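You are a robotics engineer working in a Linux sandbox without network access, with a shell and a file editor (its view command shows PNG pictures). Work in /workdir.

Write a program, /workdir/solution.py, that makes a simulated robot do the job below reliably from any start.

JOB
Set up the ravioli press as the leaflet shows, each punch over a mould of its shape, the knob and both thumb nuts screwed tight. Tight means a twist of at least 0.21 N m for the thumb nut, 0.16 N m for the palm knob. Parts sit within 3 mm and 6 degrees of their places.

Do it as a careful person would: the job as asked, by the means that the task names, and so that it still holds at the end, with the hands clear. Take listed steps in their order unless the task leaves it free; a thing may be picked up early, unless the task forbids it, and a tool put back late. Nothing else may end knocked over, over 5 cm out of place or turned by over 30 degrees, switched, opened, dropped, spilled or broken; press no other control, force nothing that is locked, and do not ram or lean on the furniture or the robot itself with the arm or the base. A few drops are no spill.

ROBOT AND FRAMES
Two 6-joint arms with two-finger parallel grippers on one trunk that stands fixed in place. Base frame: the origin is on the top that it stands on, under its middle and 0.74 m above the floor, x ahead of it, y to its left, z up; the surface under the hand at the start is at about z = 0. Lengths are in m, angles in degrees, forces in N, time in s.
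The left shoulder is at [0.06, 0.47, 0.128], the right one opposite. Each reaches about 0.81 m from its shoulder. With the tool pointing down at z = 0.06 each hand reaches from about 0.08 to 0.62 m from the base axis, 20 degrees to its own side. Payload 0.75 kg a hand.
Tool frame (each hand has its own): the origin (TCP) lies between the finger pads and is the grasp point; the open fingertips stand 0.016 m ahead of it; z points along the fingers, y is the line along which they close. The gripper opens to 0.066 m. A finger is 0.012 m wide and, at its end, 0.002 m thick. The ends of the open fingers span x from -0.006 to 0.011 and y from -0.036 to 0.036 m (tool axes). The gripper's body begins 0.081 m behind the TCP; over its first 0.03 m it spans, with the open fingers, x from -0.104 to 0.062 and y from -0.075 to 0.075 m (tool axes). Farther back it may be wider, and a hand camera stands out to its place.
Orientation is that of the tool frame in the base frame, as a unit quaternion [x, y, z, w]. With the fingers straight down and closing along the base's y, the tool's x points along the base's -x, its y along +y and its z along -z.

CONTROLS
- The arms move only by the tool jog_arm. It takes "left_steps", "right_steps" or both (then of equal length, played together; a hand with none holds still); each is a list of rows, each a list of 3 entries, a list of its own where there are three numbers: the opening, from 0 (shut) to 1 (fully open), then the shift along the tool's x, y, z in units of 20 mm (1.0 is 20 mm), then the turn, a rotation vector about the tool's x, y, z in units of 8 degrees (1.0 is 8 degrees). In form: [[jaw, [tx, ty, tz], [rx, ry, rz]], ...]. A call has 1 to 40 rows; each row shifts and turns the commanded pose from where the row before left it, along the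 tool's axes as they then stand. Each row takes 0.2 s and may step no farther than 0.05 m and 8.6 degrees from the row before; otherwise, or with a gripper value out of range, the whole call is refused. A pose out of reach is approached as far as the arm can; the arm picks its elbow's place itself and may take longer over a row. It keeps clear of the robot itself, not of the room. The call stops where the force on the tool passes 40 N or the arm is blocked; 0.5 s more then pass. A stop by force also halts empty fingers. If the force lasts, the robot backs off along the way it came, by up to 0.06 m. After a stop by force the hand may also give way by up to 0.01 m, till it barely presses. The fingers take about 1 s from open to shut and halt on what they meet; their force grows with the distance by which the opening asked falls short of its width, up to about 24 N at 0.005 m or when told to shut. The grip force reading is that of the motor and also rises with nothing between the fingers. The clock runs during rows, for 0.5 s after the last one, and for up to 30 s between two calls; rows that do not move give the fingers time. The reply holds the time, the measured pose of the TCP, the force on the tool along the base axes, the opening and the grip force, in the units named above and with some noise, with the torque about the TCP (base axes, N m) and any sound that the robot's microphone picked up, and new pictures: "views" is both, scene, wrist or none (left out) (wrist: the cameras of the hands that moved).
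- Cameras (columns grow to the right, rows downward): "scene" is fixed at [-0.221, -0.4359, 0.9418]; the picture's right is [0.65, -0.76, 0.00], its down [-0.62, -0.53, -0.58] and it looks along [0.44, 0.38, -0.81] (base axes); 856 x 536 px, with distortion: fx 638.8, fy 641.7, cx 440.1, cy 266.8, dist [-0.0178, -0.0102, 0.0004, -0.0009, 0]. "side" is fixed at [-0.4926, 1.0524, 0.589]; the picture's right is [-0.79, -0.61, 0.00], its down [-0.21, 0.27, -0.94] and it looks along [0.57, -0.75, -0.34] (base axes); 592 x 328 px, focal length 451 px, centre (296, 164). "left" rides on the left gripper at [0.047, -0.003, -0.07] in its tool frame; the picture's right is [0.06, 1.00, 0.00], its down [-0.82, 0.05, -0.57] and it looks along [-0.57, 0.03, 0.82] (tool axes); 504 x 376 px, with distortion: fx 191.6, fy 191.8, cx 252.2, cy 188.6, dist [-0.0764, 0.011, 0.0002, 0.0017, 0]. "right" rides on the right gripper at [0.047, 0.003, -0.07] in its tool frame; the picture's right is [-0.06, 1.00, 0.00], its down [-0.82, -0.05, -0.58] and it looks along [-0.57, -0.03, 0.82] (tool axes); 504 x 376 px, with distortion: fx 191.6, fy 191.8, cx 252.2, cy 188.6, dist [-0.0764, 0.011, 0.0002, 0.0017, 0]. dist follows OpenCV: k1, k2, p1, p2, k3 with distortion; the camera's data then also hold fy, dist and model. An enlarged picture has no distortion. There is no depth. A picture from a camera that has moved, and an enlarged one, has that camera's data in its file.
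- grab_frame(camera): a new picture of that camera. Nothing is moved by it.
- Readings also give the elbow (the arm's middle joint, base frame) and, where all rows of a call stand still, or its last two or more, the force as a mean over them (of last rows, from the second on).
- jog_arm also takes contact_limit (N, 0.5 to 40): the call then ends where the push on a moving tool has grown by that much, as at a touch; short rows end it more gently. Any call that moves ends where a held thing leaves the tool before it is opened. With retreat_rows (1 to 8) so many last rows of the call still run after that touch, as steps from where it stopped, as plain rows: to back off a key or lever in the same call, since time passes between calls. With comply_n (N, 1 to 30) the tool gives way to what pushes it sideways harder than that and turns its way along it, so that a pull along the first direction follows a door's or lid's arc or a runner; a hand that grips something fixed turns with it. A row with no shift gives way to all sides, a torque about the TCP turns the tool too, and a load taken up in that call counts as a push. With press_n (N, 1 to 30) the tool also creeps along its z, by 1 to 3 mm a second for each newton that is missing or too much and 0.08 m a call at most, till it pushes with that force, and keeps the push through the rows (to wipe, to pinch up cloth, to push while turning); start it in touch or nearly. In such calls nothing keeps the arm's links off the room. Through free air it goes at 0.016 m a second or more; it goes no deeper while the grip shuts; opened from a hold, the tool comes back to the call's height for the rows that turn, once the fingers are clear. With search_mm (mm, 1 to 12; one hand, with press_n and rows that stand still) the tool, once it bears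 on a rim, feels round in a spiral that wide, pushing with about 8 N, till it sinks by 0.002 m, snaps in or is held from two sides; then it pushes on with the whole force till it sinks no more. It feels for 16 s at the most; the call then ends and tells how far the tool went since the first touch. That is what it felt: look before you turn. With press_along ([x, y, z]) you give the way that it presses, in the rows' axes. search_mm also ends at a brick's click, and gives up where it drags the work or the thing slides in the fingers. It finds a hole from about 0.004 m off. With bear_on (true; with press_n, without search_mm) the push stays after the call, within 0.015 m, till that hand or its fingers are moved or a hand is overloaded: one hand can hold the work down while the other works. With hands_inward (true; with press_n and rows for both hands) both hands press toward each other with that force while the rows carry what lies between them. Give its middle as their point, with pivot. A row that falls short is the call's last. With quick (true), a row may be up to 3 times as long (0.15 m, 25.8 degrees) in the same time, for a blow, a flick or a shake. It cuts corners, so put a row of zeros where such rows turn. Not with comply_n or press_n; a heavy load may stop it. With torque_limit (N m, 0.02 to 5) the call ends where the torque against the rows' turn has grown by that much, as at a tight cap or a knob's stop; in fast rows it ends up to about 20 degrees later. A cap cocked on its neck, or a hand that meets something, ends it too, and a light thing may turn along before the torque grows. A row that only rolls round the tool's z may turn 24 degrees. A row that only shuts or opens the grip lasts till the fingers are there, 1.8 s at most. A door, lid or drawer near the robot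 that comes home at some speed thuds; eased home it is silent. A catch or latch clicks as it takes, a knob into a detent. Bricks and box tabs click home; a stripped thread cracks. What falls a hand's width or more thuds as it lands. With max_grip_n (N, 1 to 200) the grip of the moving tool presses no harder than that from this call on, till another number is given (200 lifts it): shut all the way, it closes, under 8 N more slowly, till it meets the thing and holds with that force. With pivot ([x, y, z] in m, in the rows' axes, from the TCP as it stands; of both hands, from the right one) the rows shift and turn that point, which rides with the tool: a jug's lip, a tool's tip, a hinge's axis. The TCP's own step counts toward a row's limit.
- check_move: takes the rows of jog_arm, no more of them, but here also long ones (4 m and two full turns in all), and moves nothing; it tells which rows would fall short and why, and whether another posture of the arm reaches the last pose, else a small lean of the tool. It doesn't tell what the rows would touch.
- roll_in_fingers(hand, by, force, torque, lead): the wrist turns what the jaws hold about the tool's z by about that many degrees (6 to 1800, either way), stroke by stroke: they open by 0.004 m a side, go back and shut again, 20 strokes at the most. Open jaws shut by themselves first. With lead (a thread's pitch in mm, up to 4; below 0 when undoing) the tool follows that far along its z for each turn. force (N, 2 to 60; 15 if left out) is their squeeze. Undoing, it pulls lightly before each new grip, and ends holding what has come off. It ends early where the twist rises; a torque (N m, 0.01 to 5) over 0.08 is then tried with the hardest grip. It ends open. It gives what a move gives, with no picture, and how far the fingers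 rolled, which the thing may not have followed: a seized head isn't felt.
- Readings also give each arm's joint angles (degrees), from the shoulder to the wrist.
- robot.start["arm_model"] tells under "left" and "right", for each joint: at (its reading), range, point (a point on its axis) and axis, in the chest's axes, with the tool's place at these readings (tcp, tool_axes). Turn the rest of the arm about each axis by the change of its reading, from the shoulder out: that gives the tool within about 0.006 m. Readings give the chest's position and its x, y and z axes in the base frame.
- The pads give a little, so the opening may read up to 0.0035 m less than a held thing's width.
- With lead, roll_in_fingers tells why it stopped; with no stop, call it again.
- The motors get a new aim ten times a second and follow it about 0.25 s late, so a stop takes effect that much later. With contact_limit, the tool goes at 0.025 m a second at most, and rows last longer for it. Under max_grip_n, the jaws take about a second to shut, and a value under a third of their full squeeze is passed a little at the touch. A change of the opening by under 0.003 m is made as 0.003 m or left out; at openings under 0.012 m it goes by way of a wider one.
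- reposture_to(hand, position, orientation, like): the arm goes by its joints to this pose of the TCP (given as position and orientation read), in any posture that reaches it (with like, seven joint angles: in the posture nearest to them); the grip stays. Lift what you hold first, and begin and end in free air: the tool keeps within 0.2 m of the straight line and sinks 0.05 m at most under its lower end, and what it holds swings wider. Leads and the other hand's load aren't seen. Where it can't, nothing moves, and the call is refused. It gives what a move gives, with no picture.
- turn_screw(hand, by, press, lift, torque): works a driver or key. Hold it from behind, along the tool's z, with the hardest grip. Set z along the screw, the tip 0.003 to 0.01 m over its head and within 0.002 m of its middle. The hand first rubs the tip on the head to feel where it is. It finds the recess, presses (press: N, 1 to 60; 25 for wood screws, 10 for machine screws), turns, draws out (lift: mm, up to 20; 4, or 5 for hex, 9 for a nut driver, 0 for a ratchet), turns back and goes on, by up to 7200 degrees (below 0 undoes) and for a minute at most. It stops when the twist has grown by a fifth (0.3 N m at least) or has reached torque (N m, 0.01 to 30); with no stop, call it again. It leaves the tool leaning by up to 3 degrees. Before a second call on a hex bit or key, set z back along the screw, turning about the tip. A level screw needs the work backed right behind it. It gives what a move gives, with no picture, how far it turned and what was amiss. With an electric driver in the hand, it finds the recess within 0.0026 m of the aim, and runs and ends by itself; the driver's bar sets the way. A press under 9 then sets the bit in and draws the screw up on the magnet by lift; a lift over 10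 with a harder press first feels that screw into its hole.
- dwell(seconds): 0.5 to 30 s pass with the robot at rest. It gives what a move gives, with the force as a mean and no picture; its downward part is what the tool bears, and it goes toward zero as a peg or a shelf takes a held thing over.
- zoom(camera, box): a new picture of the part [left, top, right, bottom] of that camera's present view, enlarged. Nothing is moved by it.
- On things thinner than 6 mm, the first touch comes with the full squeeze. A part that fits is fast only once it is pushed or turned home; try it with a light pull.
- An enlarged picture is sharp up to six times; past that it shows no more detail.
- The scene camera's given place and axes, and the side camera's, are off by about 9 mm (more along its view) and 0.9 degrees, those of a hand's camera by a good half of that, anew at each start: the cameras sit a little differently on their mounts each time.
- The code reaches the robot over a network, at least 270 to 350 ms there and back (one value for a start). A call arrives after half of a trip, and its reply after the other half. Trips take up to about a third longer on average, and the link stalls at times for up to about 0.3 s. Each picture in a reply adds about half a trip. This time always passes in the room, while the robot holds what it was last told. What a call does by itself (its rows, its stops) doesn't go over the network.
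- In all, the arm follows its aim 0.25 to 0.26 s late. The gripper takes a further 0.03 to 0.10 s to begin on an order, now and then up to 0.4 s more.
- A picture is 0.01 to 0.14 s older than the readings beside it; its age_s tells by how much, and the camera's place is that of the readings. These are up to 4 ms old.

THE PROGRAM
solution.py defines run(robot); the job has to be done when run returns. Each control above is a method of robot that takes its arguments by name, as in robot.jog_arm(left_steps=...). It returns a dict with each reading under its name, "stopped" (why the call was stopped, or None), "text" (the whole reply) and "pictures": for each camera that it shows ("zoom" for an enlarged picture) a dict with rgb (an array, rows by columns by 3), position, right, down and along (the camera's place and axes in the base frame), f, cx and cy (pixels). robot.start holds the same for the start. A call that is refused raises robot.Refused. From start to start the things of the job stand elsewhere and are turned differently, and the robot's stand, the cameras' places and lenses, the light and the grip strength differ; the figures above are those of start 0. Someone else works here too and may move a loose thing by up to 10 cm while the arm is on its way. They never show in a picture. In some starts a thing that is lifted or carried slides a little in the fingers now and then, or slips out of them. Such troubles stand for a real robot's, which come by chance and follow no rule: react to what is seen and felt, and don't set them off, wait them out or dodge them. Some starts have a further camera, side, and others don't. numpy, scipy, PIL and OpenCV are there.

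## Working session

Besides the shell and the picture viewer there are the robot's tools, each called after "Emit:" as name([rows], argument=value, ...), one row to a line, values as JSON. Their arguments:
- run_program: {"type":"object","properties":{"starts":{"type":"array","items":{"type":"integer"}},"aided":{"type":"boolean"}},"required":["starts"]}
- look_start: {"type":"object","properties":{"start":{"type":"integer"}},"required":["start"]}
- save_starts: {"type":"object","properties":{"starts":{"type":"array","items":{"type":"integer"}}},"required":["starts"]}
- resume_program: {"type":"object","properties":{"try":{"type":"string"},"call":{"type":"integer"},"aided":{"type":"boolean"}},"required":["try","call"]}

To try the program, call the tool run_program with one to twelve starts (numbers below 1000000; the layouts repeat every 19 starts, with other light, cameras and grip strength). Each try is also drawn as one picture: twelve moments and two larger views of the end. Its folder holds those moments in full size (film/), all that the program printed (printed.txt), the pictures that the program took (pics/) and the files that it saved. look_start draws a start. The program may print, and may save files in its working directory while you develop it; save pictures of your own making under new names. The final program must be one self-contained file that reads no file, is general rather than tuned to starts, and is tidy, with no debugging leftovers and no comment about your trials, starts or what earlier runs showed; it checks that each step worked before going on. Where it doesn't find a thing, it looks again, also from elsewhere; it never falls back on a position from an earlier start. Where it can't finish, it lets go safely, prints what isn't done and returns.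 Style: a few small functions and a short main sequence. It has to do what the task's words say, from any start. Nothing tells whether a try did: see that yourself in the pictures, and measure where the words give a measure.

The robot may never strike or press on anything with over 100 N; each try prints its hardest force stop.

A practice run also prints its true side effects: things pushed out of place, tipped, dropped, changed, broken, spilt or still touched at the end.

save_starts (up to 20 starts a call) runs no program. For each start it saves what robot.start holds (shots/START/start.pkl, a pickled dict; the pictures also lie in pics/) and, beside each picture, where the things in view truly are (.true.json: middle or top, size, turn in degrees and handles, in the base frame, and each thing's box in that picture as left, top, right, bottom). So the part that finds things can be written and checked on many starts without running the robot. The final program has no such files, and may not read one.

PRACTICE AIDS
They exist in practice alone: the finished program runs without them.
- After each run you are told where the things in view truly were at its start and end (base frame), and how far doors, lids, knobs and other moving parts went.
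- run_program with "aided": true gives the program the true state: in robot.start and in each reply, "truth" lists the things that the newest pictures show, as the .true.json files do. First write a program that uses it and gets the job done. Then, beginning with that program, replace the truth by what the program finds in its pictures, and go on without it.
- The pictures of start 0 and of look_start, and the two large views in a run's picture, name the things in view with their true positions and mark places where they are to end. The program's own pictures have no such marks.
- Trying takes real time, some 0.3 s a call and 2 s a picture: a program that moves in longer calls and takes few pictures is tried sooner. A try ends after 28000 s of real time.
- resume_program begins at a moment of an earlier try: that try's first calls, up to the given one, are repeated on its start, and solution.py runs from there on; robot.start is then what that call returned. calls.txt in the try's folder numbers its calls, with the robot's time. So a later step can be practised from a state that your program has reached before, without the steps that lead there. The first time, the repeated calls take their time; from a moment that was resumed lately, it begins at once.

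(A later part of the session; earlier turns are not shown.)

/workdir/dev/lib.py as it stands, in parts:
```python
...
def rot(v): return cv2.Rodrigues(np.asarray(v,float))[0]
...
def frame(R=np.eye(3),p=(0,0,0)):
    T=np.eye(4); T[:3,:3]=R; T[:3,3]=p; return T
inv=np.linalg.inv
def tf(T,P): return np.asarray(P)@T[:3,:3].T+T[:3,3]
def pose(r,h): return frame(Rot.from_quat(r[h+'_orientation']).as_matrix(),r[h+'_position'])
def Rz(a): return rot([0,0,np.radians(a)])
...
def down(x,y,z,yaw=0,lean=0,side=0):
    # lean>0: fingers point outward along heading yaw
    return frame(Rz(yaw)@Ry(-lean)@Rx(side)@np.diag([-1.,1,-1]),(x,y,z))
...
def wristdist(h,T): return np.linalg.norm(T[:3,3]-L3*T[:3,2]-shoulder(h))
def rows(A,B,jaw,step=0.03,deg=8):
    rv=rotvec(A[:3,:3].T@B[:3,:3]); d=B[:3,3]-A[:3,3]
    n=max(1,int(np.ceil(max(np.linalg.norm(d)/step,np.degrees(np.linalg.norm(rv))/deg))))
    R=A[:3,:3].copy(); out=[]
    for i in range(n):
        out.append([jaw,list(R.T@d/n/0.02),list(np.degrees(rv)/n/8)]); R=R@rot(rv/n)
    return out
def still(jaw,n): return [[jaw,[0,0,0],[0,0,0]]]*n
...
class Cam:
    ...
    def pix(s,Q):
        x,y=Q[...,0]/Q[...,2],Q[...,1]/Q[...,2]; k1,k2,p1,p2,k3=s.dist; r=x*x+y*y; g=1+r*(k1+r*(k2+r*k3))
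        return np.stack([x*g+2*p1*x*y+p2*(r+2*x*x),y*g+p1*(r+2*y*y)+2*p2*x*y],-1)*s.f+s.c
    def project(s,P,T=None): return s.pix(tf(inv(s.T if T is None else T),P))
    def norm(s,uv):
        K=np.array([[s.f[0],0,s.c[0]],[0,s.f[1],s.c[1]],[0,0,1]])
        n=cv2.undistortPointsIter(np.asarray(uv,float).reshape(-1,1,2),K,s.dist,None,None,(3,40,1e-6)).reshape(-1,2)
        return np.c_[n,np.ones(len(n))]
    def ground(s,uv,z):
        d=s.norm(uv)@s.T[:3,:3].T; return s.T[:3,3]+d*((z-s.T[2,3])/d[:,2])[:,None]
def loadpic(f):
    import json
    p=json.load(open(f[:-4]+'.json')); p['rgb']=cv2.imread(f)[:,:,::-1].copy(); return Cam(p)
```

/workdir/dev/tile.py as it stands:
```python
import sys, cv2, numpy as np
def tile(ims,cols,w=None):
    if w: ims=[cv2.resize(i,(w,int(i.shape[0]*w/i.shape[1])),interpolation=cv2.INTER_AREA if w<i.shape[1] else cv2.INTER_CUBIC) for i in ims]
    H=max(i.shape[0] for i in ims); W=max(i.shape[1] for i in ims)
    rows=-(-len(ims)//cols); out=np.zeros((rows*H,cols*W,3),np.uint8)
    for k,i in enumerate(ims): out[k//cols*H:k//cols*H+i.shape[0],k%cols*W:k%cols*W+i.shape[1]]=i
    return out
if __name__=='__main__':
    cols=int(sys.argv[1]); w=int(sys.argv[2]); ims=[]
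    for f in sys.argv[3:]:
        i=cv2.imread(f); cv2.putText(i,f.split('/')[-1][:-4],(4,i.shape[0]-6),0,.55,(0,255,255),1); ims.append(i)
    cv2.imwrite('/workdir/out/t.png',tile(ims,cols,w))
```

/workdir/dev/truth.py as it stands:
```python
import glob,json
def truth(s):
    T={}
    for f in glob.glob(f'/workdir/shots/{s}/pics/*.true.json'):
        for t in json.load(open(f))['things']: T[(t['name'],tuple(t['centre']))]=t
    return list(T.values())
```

View /workdir/out/t.png

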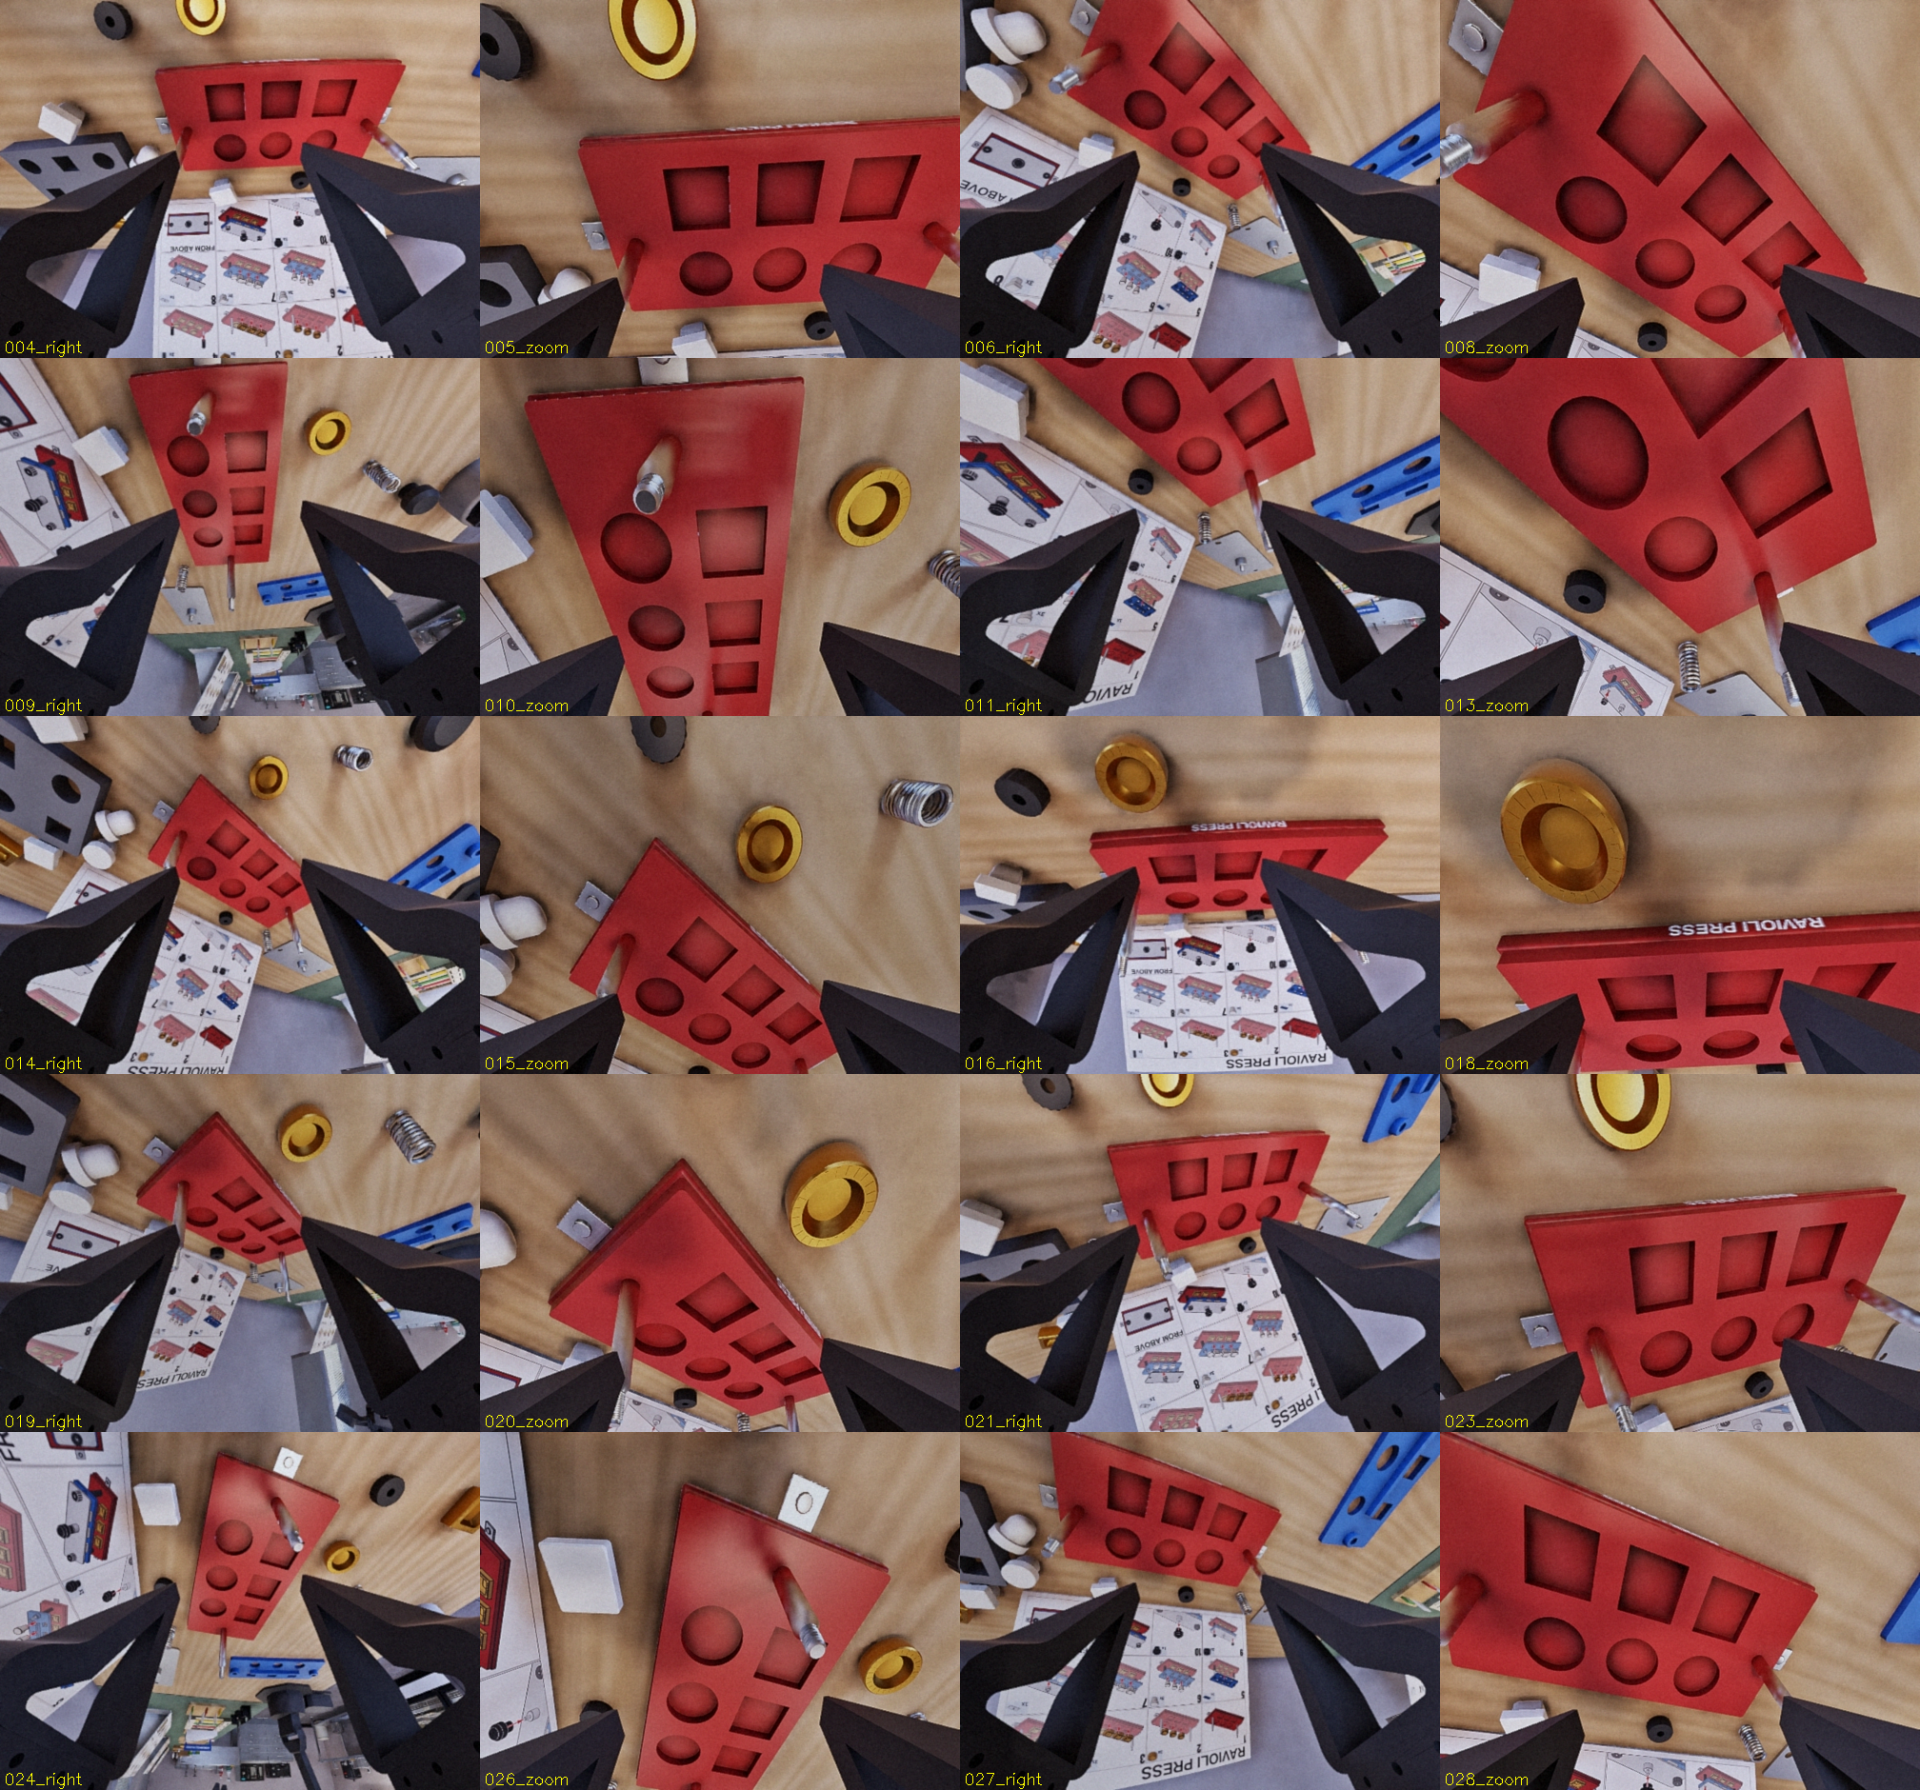

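```bash
cd /workdir; cat > dev/geo1.py <<'EOF'
import sys; sys.path.insert(0,'/workdir/dev')
from lib import *
from scipy.optimize import least_squares
C={k:loadpic(f'/workdir/runs/002_start0/pics/{k:03d}_zoom.png') for k in range(1,12)}
pts=[(10,(.16,-.27,.02),(436,233)),(10,(.076,-.264,.02),(273,404)),(10,(.152,-.368,.038),(670,416)),(10,(.145,-.184,.02),(216,114)),(11,(.262,-.076,.02),(572,202)),(11,(.187,-.031,.05),(350,221)),(9,(.477,-.188,.038),(300,85)),(9,(.528,-.255,.038),(484,92)),(9,(.352,-.264,.038),(290,353)),(9,(.585,-.318,.02),(655,110)),(8,(.48,.166,.05),(712,402)),(8,(.514,.37,.037),(379,142)),(6,(.495,-.08,.038),(672,200))]
T0=C[1].T
def D(x): return frame(rot(x[:3]),x[3:6])
def res(x): return np.concatenate([C[k].project(np.array(P),T0@D(x))-uv for k,P,uv in pts])
s=least_squares(res,np.zeros(6)); 
for c in C.values(): c.T=T0@D(s.x)
def G(k,uv,z): return C[k].ground(np.array(uv,float),z)
def height(k,xy,uv):
    s=least_squares(lambda z:C[k].project(np.r_[xy[:2],z])-uv,[0.]); return s.x[0].round(4),s.fun.round(1)
if __name__=='__main__':
    print(s.x,s.fun.round(1))
    b=G(6,[(541,523)],0)[0]; print('corner',b,height(6,b,(541,510)),height(6,b,(543,497)))
    for z in(.016,.018,.02):
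        P=G(6,[(300,76),(134,216),(543,498),(701,326)],z); print(z,P,np.linalg.norm(P-np.roll(P,1,0),axis=1),P.mean(0))
    z=.018
    P=G(6,[(358,178),(450,236),(545,297),(281,247),(374,308),(470,372),(247,163),(593,387)],z); print(P,np.linalg.norm(np.diff(P,axis=0),axis=1),np.linalg.norm(P[0]-P[3]))
    print('post',height(6,P[6],(243,39)),height(6,P[7],(611,268)),height(6,P[7],(607,295)))
    print('leaflet',G(1,[(156,304),(508,516),(615,398)],0))
    print('nut',G(11,[(756,329),(716,329),(796,329),(745,329),(767,329)],.016))
    print('knob',G(11,[(122,316),(79,316),(165,316)],.036),G(11,[(65,345),(186,345)],.025),G(11,[(130,370),(130,401)],0))
    print('rack',G(9,[(377,88),(232,252),(600,492),(736,305)],.028))
    print('carrier',G(7,[(497,26),(147,410),(362,514),(698,110)],.008),G(7,[(574,70),(264,418),(513,132),(529,139),(323,346),(340,353)],.022))
EOF
python dev/geo1.py
```

```text
[ 0.0006 -0.0068  0.0037  0.0041 -0.0078 -0.0026] [ 1.   0.5 -1.6 -0.3  1.1 -1.4 -0.5  0.4 -0.7  1.1  0.2  1.5  0.1 -0.7 -0.6  0.4  0.5 -0.7 -0.5  1.2 -0.5 -2.2  0.8  0.8  1.  -0.2]
corner [ 0.3139 -0.1353  0.    ] (np.float64(0.0115), array([2. , 0.3])) (np.float64(0.0231), array([2. , 0.3]))
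0.016 [[ 0.4519  0.1375  0.016 ]
 [ 0.3184  0.1387  0.016 ]
 [ 0.317  -0.1325  0.016 ]
 [ 0.4524 -0.1308  0.016 ]] [0.2683 0.1335 0.2712 0.1354] [0.3849 0.0032 0.016 ]
0.018 [[ 0.4504  0.1363  0.018 ]
 [ 0.3172  0.1375  0.018 ]
 [ 0.3159 -0.1331  0.018 ]
 [ 0.451  -0.1314  0.018 ]] [0.2677 0.1332 0.2707 0.1351] [0.3836 0.0023 0.018 ]
0.02 [[ 0.449   0.135   0.02  ]
 [ 0.3161  0.1363  0.02  ]
 [ 0.3147 -0.1338  0.02  ]
 [ 0.4496 -0.1321  0.02  ]] [0.2671 0.1329 0.2701 0.1349] [0.3823 0.0014 0.02  ]
[[ 0.4141  0.0644  0.018 ]
 [ 0.4146  0.0022  0.018 ]
 [ 0.4146 -0.06    0.018 ]
 [ 0.3516  0.0647  0.018 ]
 [ 0.3521  0.0022  0.018 ]
 [ 0.3521 -0.0601  0.018 ]
 [ 0.3837  0.1165  0.018 ]
 [ 0.3846 -0.1124  0.018 ]] [0.0622 0.0622 0.1396 0.0625 0.0623 0.1794 0.2289] 0.06251555886974064
post (np.float64(0.1124), array([ 0.1, -0. ])) (np.float64(0.1127), array([2.7, 0.5])) (np.float64(0.0924), array([2. , 0.4]))
leaflet [[ 0.5385  0.2133  0.    ]
 [ 0.5373 -0.2074 -0.    ]
 [ 0.7278 -0.2097  0.    ]]
nut [[ 0.2657 -0.1622  0.016 ]
 [ 0.256  -0.1509  0.016 ]
 [ 0.2754 -0.1735  0.016 ]
 [ 0.2631 -0.1591  0.016 ]
 [ 0.2684 -0.1653  0.016 ]]
knob [[ 0.1087  0.0119  0.036 ]
 [ 0.0984  0.0239  0.036 ]
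 [ 0.1189 -0.0001  0.036 ]] [[ 0.0901  0.0246  0.025 ]
 [ 0.1191 -0.0094  0.025 ]] [[0.1066 0.0107 0.    ]
 [0.0972 0.0014 0.    ]]
rack [[ 0.5061 -0.2139  0.028 ]
 [ 0.3853 -0.2136  0.028 ]
 [ 0.3849 -0.3976  0.028 ]
 [ 0.5058 -0.3975  0.028 ]]
carrier [[0.3095 0.3604 0.008 ]
 [0.0586 0.3072 0.008 ]
 [0.0826 0.1966 0.008 ]
 [0.3332 0.25   0.008 ]] [[0.3056 0.3008 0.022 ]
 [0.0837 0.2554 0.022 ]
 [0.2612 0.2941 0.022 ]
 [0.263  0.2854 0.022 ]
 [0.1249 0.2658 0.022 ]
 [0.1271 0.2574 0.022 ]]
```

```bash
cd /workdir; cat > solution.py <<'EOF'
import sys; sys.path.insert(0,'/workdir/dev')
from lib import *
from truth import truth
LOG=[]
def run(robot):
    cmd={h:pose(robot.start,h) for h in ('left','right')}
    def go(h,T,jaw=1,views='none',**k):
        assert wristdist(h,T)<.602,(T,wristdist(h,T))
        r=robot.jog_arm(**{h+'_steps':rows(cmd[h],T,jaw,**k)+still(jaw,4)},views=views); cmd[h]=T
        return r
    def zoom(name,c,cam,P,k=6):
        u,v=cam.project(np.array(P,float)); H,W=cam.rgb.shape[:2]; w,h=W/k/2/1.08,H/k/2/1.08
        u=np.clip(u,w,W-w); v=np.clip(v,h,H-h)
        r=robot.zoom(camera=c,box=[int(u-w),int(v-h),int(u+w),int(v+h)]); LOG.append((name,c,P,r['pictures']['zoom']))
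    go('left',down(.3,.62,.35))
    S=Cam(robot.start['pictures']['scene'])
    for t in truth(12): zoom(t['name'],'scene',S,t['centre'],6 if t['size'][0]<.1 else 3.3)
    zoom('base','scene',S,(.383,0,.04),3)
    zoom('base','scene',S,(.383,.1,.05),5)
    zoom('base','scene',S,(.383,-.1,.05),6)
    zoom('knob','scene',S,S.ground([(446,298)],.02)[0],6)
    zoom('nut','scene',S,(.484,-.084,.008),6)
    r=go('right',down(.25,-.25,.13,45,30),views='wrist'); C=Cam(r['pictures']['right'])
    zoom('post','right',C,(.383,-.114,.1),3)
    zoom('sqp','right',C,(.317,-.162,.02),3)
    zoom('rp','right',C,(.416,-.153,.02),4)
    r=go('right',down(.16,-.15,.09,65,35),views='wrist'); C=Cam(r['pictures']['right'])
    zoom('knob','right',C,S.ground([(446,298)],.02)[0],4)
    r=go('right',down(.3,-.2,.2,0,0),views='both'); zoom('hand','scene',S,(.3,-.2,.3),3); LOG[-1]+=(r,)
    r=go('right',down(.3,-.2,.2,90,0),views='both'); zoom('hand','scene',S,(.3,-.2,.3),3); LOG[-1]+=(r,)
    zoom('hand','side',Cam(robot.start['pictures']['side']),(.3,-.2,.3),4); LOG[-1]+=(r,)
    r=go('right',down(.3,-.2,.2,90,0),jaw=.3,views='both'); zoom('hand','scene',S,(.3,-.2,.25),5); LOG[-1]+=(r,)
    pickle.dump(LOG,open('log.pkl','wb'))
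EOF
```

```text
(no output)
```

Emit:
run_program(starts=[12])

```text
start 12: the program ran to its end; ended at 38 s after 35 calls; force stops 0; side effects: none; picture: runs/006_start12/film.png
truly, at the start (base frame, m): round mould middle [0.238, -0.005, 0.01], turned 130.0 degrees; round punch middle [0.416, -0.153, 0.019], turned -131.0 degrees; round mould middle [0.158, -0.04, 0.01], turned -175.0 degrees; round punch middle [0.489, -0.014, 0.019], turned 179.0 degrees; round mould middle [0.132, -0.252, 0.01], turned 102.0 degrees; round punch middle [0.606, -0.289, 0.019], turned 127.0 degrees; square mould middle [0.206, -0.168, 0.01], turned 176.0 degrees; square punch middle [0.317, -0.162, 0.019], turned -46.0 degrees; square mould middle [0.279, -0.296, 0.01], turned 93.0 degrees; square punch middle [0.184, -0.405, 0.019], turned -88.0 degrees; square mould middle [0.559, -0.364, 0.01], turned -78.0 degrees; square punch middle [0.282, -0.371, 0.019], turned -24.0 degrees; punch carrier middle [0.163, 0.295, 0.011], turned 1.0 degrees; top plate middle [0.532, 0.318, 0.019], turned -171.0 degrees; coil spring middle [0.193, 0.186, 0.025], turned 158.0 degrees; coil spring middle [0.286, 0.16, 0.025], turned 123.0 degrees
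truly, at the end (base frame, m): round mould middle [0.238, -0.005, 0.01], turned 130.0 degrees; round punch middle [0.416, -0.153, 0.019], turned -131.0 degrees; round mould middle [0.158, -0.04, 0.01], turned -175.0 degrees; round punch middle [0.489, -0.014, 0.019], turned 179.0 degrees; round mould middle [0.132, -0.252, 0.01], turned 102.0 degrees; round punch middle [0.606, -0.289, 0.019], turned 127.0 degrees; square mould middle [0.206, -0.168, 0.01], turned 176.0 degrees; square punch middle [0.317, -0.162, 0.019], turned -46.0 degrees; square mould middle [0.279, -0.296, 0.01], turned 93.0 degrees; square punch middle [0.184, -0.405, 0.019], turned -88.0 degrees; square mould middle [0.559, -0.364, 0.01], turned -78.0 degrees; square punch middle [0.282, -0.371, 0.019], turned -24.0 degrees; punch carrier middle [0.163, 0.295, 0.011], turned 1.0 degrees; top plate middle [0.532, 0.318, 0.019], turned -171.0 degrees; coil spring middle [0.193, 0.186, 0.025], turned 158.0 degrees; coil spring middle [0.286, 0.16, 0.025], turned 123.0 degrees
```

```bash
cd /workdir; python - <<'EOF'
import sys; sys.path.insert(0,'/workdir/dev')
from lib import *
from tile import tile
L=pickle.load(open('runs/006_start12/log.pkl','rb'))
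print([(i,l[0]) for i,l in enumerate(L)])
for i,l in enumerate(L): cv2.imwrite(f'out/z{i}.png',l[3]['rgb'][:,:,::-1])
cv2.imwrite('out/t.png',tile([L[i][3]['rgb'][:,:,::-1] for i in (17,19,12,13)],2))
cv2.imwrite('out/t2.png',tile([L[i][3]['rgb'][:,:,::-1] for i in (21,22,23,24)],2))
cv2.imwrite('out/t3.png',tile([L[i][3]['rgb'][:,:,::-1] for i in (25,26,27,28)],2))
EOF
```

```text
[(0, 'round mould'), (1, 'round punch'), (2, 'round mould'), (3, 'round punch'), (4, 'round mould'), (5, 'round punch'), (6, 'square mould'), (7, 'square punch'), (8, 'square mould'), (9, 'square punch'), (10, 'square mould'), (11, 'square punch'), (12, 'punch carrier'), (13, 'top plate'), (14, 'coil spring'), (15, 'coil spring'), (16, 'base'), (17, 'base'), (18, 'base'), (19, 'knob'), (20, 'nut'), (21, 'post'), (22, 'sqp'), (23, 'rp'), (24, 'knob'), (25, 'hand'), (26, 'hand'), (27, 'hand'), (28, 'hand')]
```

View /workdir/out/t.png

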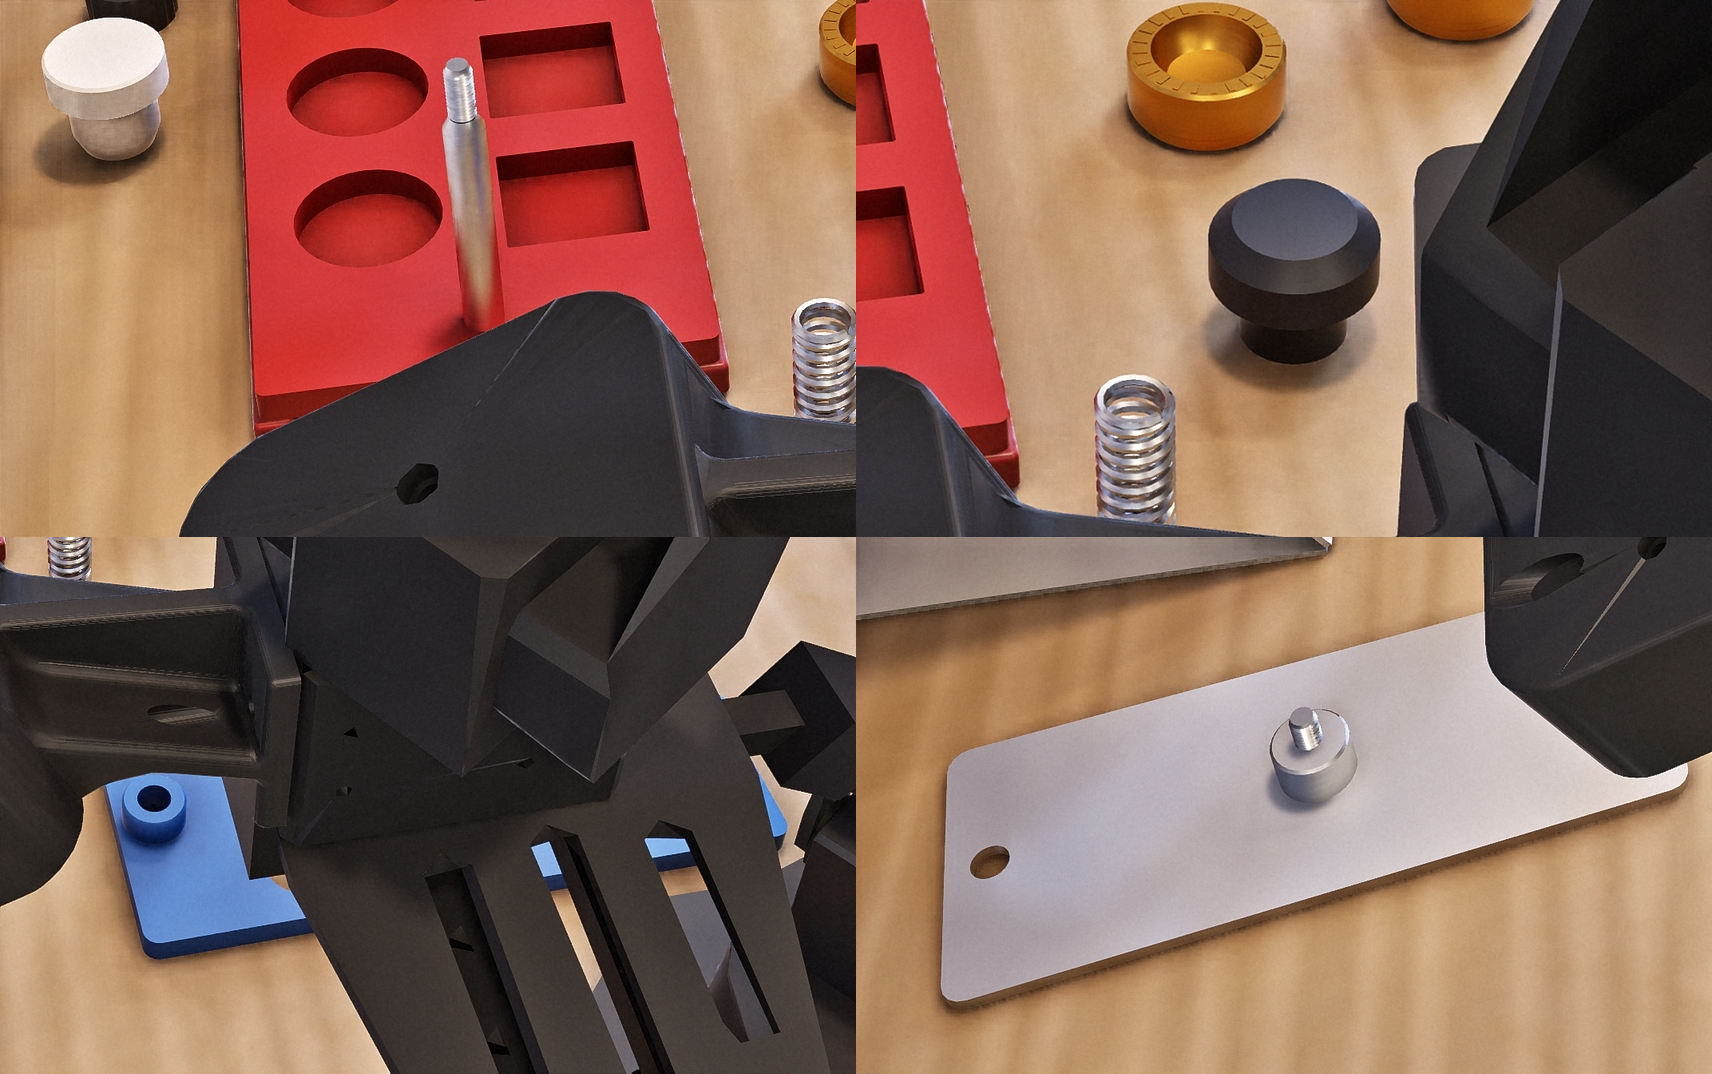

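View /workdir/out/t2.png

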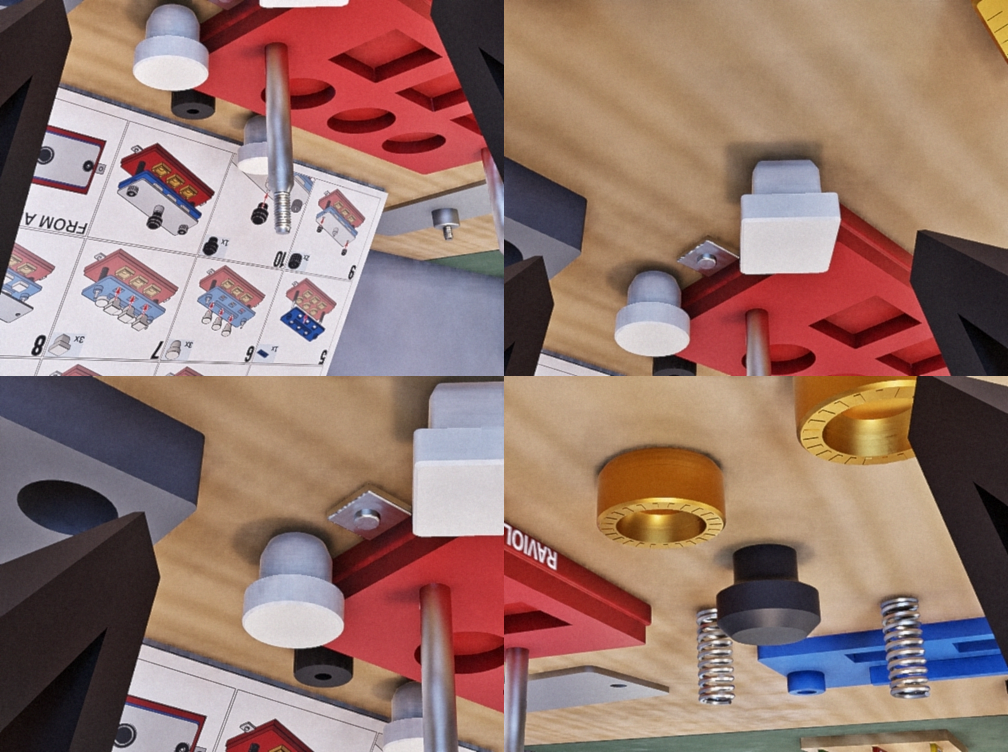

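View /workdir/out/t3.png

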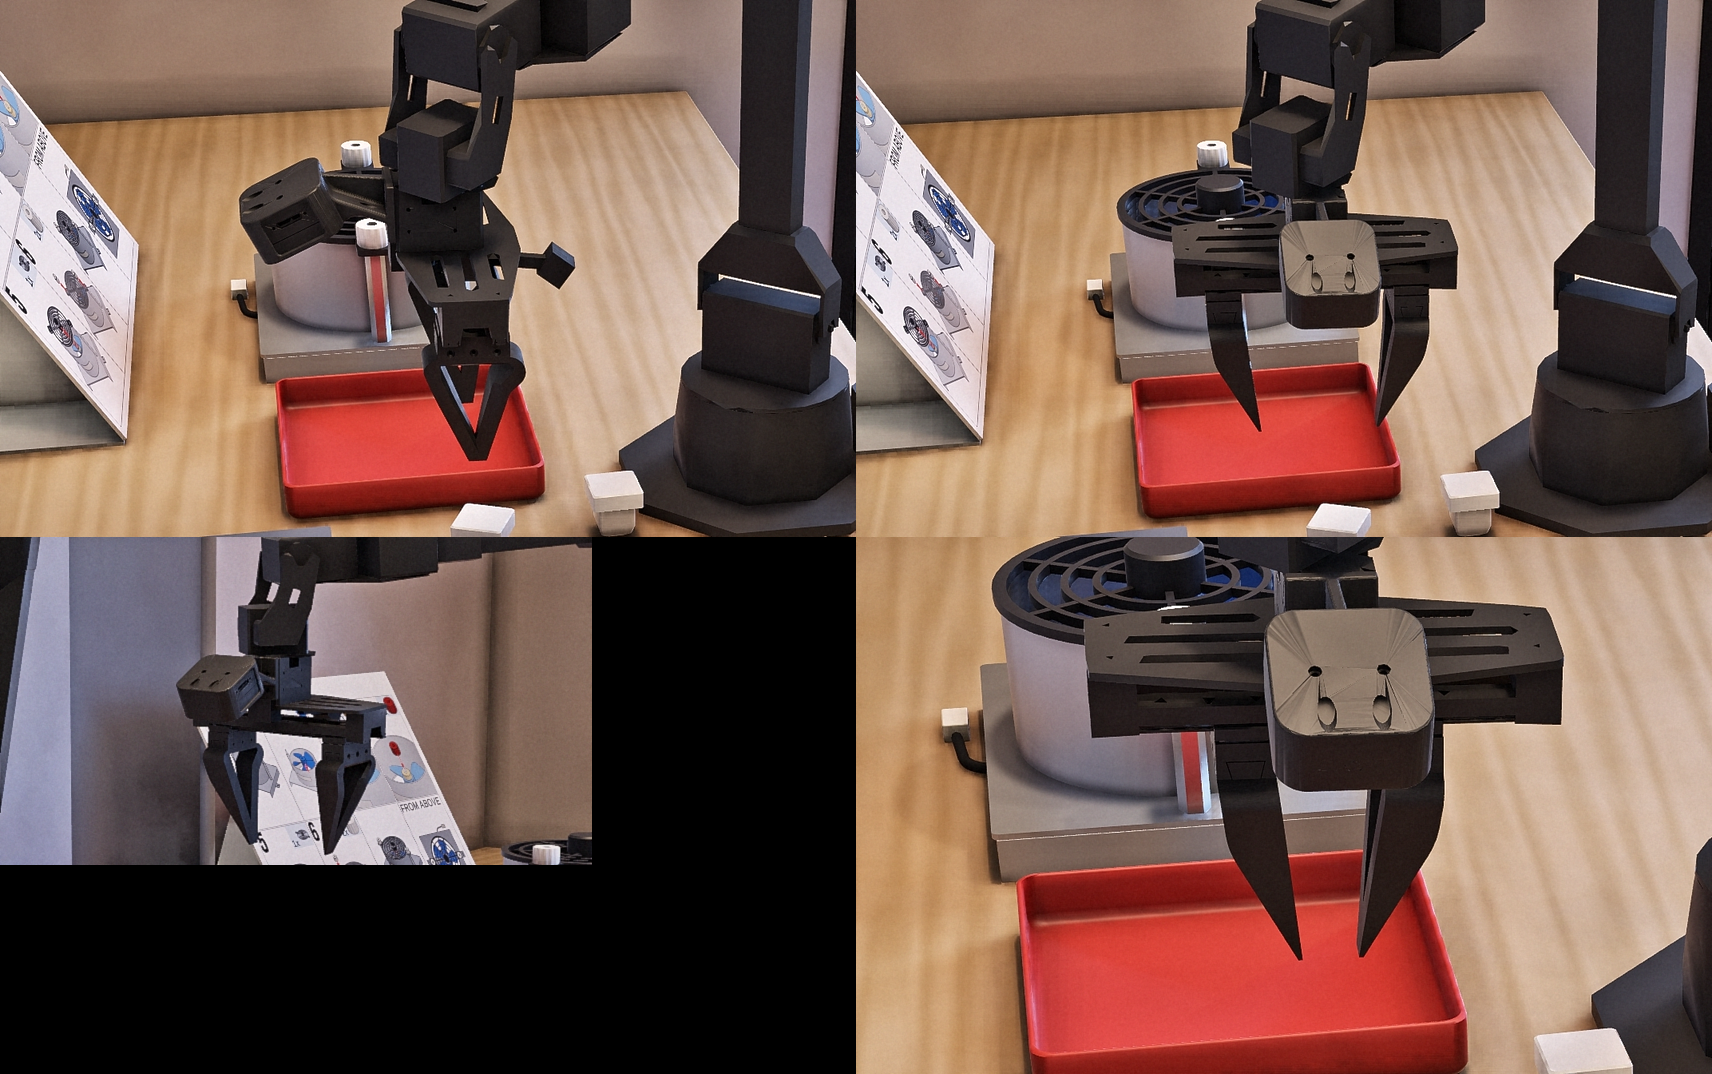

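```bash
cd /workdir; cat > dev/vis.py <<'EOF'
from lib import *
from collections import namedtuple
from scipy.ndimage import map_coordinates
Block=namedtuple('Block','x y hx hy r z0 z1 in0 in1',defaults=(0,0))   # mm; z0==z1: a hole's rim
def disc(r,z0,z1,x=0,y=0,in0=0,in1=0): return Block(x,y,r,r,r,z0,z1,in0,in1)
def box(hx,hy,r,z0,z1,x=0,y=0,in0=0,in1=0): return Block(x,y,hx,hy,r,z0,z1,in0,in1)
def ring(b,n=None):
    if b.r==b.hx:
        a=np.linspace(0,2*np.pi,40,endpoint=False); N=np.c_[np.cos(a),np.sin(a)]; return N*b.r+(b.x,b.y),N
    P,N=[],[]
    for k in range(4):
        n=np.array([np.cos(k*np.pi/2),np.sin(k*np.pi/2)]).round(); t=np.array([-n[1],n[0]]); h=np.array([b.hx,b.hy])-b.r
        m=10 if h@abs(t)<35 else 30
        for s in np.linspace(-1,1,m+2)[1:-1]: P.append((n+s*t)*h+n*b.r); N.append(n)
        d=(n+t)/2**.5; P.append((n+t)*h+d*b.r); N.append(d)
    return np.array(P)+(b.x,b.y),np.array(N)
def sdf(b,xy):
    q=np.abs(xy-(b.x,b.y))-(b.hx-b.r,b.hy-b.r)
    return np.linalg.norm(np.maximum(q,0),axis=-1)+np.minimum(q.max(-1),0)-b.r
def hidden(blocks,P,eye):
    out=np.zeros(len(P),bool); d=eye-P
    for b in blocks:
        if b.z1==b.z0: continue
        s=np.linspace(0,1,12); z=b.z0+s*(b.z1-b.z0); t=(z-P[:,2:])/d[:,2:]
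        out|=((t>1e-4)&(t<1)&(sdf(b,P[:,None,:2]+t[...,None]*d[:,None,:2])+b.in0+s*(b.in1-b.in0)<-.3)).any(1)
    return out
def edges(blocks,eye,fixed=None):
    """all edge samples (mm) with tangents, and which of them are visible"""
    P,T,V=[],[],[]
    for b in blocks:
        p,n=ring(b); t=np.c_[-n[:,1],n[:,0],0*n[:,0]]
        top=np.c_[p-n*b.in1,np.full(len(p),b.z1)]; P.append(top); T.append(t); V.append(np.ones(len(p),bool))
        if b.z0==b.z1: continue
        low=np.c_[p-n*b.in0,np.full(len(p),b.z0)]; up=top-low
        facing=(np.cross(t,up)*(eye-low)).sum(1)
        P.append(low); T.append(t); V.append(facing>0)
        a=np.abs(facing); sil=np.zeros(len(p),bool)
        for k in(1,-1): sil|=(facing*np.roll(facing,k)<0)&((a<np.roll(a,k)) if b.r==b.hx else (np.abs(n).max(1)<.9))
        for s in(.2,.4,.6,.8): P.append(low+s*up); T.append(up/np.linalg.norm(up,axis=1)[:,None]); V.append(sil)
    P,T,V=np.vstack(P),np.vstack(T),np.concatenate(V)
    if fixed is None: V[V]=~hidden(blocks,P[V],eye)
    else: V=fixed
    return P[V]/1000,T[V],V
def lab(cam):
    if not hasattr(cam,'lab'): cam.lab=cv2.GaussianBlur(cv2.cvtColor(cam.rgb.astype(np.float32)/255,cv2.COLOR_RGB2Lab),(0,0),.7)
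    return cam.lab
def sample(img,uv): return cv2.remap(img,uv[...,0].astype(np.float32)-OFF,uv[...,1].astype(np.float32)-OFF,cv2.INTER_LINEAR,borderMode=cv2.BORDER_REPLICATE)
OFF=.5
def search(cam,uv,n,R):
    s=np.arange(-R-1,R+1.01,.5); t=n[:,::-1]*(1,-1)
    prof=sum(sample(lab(cam),uv[:,None]+s[:,None]*n[:,None]+k*t[:,None]) for k in(-1.5,0,1.5))/3
    g=np.linalg.norm(prof[:,2:]-prof[:,:-2],axis=2); s=s[2:-2]; a,b,c=g[:,:-2],g[:,1:-1],g[:,2:]
    sc=np.where((b>=a)&(b>c),np.sqrt(b)*np.exp(-(s/R)**2),0); k=sc.argmax(1); i=np.arange(len(k)); a,b,c=a[i,k],b[i,k],c[i,k]
    return s[k]+.25*(a-c)/np.minimum(a-2*b+c,-1e-6)*(sc[i,k]>0),np.clip(b/3-.3,0,1)*(sc[i,k]>0)
def fit(cams,fn,x,sigma,Rs=(8,5,3,2,2)):
    """fn(x) -> list of (cam index, blocks, T object->camera)"""
    x=np.array(x,float); x0=x.copy(); sigma=np.array(sigma,float)
    for R in Rs:
        items=fn(x); Vs=[];U=[];Nn=[];D=[];W=[]
        for ci,b,T in items:
            cam=cams[ci]; P,t,V=edges(b,inv(T)[:3,3]*1000); Q=tf(T,P); uv=cam.pix(Q); d=cam.pix(tf(T,P+t*1e-4))-uv
            n=d[:,::-1]*(1,-1)/np.linalg.norm(d,axis=1)[:,None]; o,w=search(cam,uv,n,R)
            H,Wd=cam.rgb.shape[:2]; w*=(Q[:,2]>.4*np.linalg.norm(Q,axis=1))&(uv>3).all(1)&(uv<(Wd-3,H-3)).all(1)
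            if hasattr(cam,'mask'): w*=sample(cam.mask,uv[None])[0]==0
            Vs.append(V);U.append(uv);Nn.append(n);D.append(o);W.append(w)
        def pr(x): return np.concatenate([(cams[ci].pix(tf(T,edges(b,inv(T)[:3,3]*1000,V)[0]))*n).sum(1) for (ci,b,T),V,n in zip(fn(x),Vs,Nn)])
        p0=pr(x); J=np.array([(pr(x+e*1e-3)-p0)*1e3 for e in np.diag(sigma)]).T; d=np.concatenate(D); w=np.concatenate(W); dx=np.zeros(len(x))
        for it in range(8):
            r=d-J@dx; ww=w/(1+(r/max(.4,R/2*.7**it))**2)**2
            dx=np.linalg.solve(J.T@(J*ww[:,None])+np.eye(len(x)),J.T@(ww*d)-(x-x0)/sigma)
        x=x+dx*sigma
    r=d-J@dx
    return x,((w>.3)&(abs(r)<.8)).sum()/max(1,(w>0).sum()),np.median(abs(r[w>.3]))
def draw(cam,items,k=1):
    im=cv2.resize(cam.rgb[:,:,::-1],None,fx=k,fy=k,interpolation=cv2.INTER_CUBIC)
    for b,T in items:
        P,t,V=edges(b,inv(T)[:3,3]*1000); Q=tf(T,P)
        for p in cam.pix(Q[Q[:,2]>.01]):
            if abs(p).max()<5000: cv2.circle(im,tuple(((p*k-.5)*16).astype(int).tolist()),16,(0,255,0),-1,cv2.LINE_AA,4)
    return im
def D6(x): return frame(rot(x[:3]),x[3:6])
def flat(x,y,yaw,z=0): return frame(Rz(yaw),(x,y,z))
EOF
cat > dev/geo2.py <<'EOF'
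from geo1 import *
from vis import *
from tile import tile
cams=[C[6],C[7],C[10],C[11],C[9],C[8]]
def base(hx,hy,z,px,py,rr,rs): return [box(hx,hy,3,z,z)]+[disc(rr,z,z,px,k*py) for k in(-1,0,1)]+[box(rs,rs,.5,z,z,-px,k*py) for k in(-1,0,1)]
Ti=inv(C[6].T)
f=lambda x:[(0,base(x[3],x[4],22,*x[5:9]),Ti@flat(*x[:3]))]
x,q,m=fit(cams,f,[.381,.0,0,67,135,31,62,23,22],[.01,.01,3]+[3]*6); print('base',x,q,m); xb=x
def posts(y,z,r,z2,r2): return [d for s in(-1,1) for d in(disc(r,22,z,0,s*y),disc(r2,z+6,z2,0,s*y))]
g=lambda x:[(0,posts(*x[3:]),Ti@flat(*x[:3]))]
x2,q,m=fit(cams,g,[*x[:3],114,91,6,116,4],[.001,.001,.1]+[3]*5); print('posts',x2,q,m)
ims=[draw(cams[0],[i[1:] for i in f(x)+g(x2)])]
def carrier(t,px,py,rr,rs,y,ro,ri,rl,rw,rh): return [box(56,128,6,0,t)]+[disc(rr,t,t,px,k*py) for k in(-1,0,1)]+[box(rs,rs,.5,t,t,-px,k*py) for k in(-1,0,1)]+[d for s in(-1,1) for d in(disc(ro,t,22,0,s*y),disc(ri,22,22,0,s*y))]+[box(rw,rl,.5,t,rh)]
f=lambda x:[(1,carrier(*x[3:]),Ti@flat(*x[:3]))]
x,q,m=fit(cams,f,[.194,.277,-78,8,31,62,15,14,114,13,6.5,70,4.5,22],[.01,.01,3]+[3]*11); print('carrier',x,q,m)
ims.append(draw(cams[1],[i[1:] for i in f(x)]))
f=lambda x:[(3,[disc(x[2],0,x[3]),disc(x[4],x[3],x[3])],Ti@flat(x[0],x[1],0)),(3,[disc(x[7],0,x[8]),disc(x[9],x[8],x[10]),disc(x[9],x[10],x[11],in1=x[12])],Ti@flat(x[5],x[6],0)),(3,[disc(x[15],x[17],19.5),disc(x[16],20,20)],Ti@flat(x[13],x[14],0))]
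x,q,m=fit(cams,f,[.2657,-.1622,15,16,4,.1075,.011,13,20,22,31,38,6,.262,-.076,22,15,2],[.01,.01,3,3,3,.01,.01]+[3]*6+[.01,.01,3,3,3]); print('nut,knob',x,q,m)
ims.append(draw(cams[3],[i[1:] for i in f(x)]))
f=lambda x:[(5,[box(52,128,x[3],0,x[4]),disc(x[5],x[4],x[6]),disc(x[7],x[6],37)]+[disc(x[8],x[4],x[4],0,s*x[9]) for s in(1,-1)],Ti@flat(*x[:3]))]
x,q,m=fit(cams,f,[.514,.37,-2,8,4,13,25,4,6,114],[.01,.01,3]+[3]*7); print('plate',x,q,m)
ims.append(draw(cams[5],[i[1:] for i in f(x)]))
cv2.imwrite('/workdir/out/t.png',tile(ims,2))
EOF
cd dev; time python geo2.py
```

```text
base [  0.3804   0.0002   0.0105  67.1711 134.3583  31.0386  62.1403  22.3984  21.4914] 0.9653333333333334 0.07474797494790084
posts [  0.3805   0.0002   0.0208 113.2579  94.2325   5.9813 115.9851   4.0705] 0.8 0.29910060983990244
carrier [  0.1945   0.2778 -78.4423   9.5862  31.057   62.1437  14.4015  13.4634 113.2772  11.725    6.3475  69.8679   3.6791  20.4719] 0.8427109974424553 0.17066061766350596
nut,knob [ 0.2658 -0.1625 14.2473 16.2333  4.2907  0.1076  0.0105 14.062  18.9714 21.9712 30.9381 39.1212  4.9746  0.2623 -0.076  21.9549 15.4109  2.9254] 0.8839779005524862 0.10177010215128479
plate [  0.5135   0.3697  -2.3274   8.1218   5.8677  13.9448  24.9213   4.9669   6.4    112.9638] 0.7155172413793104 0.21552729398817494
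real	0m1.268s
user	0m1.372s
sys	0m0.075s
```

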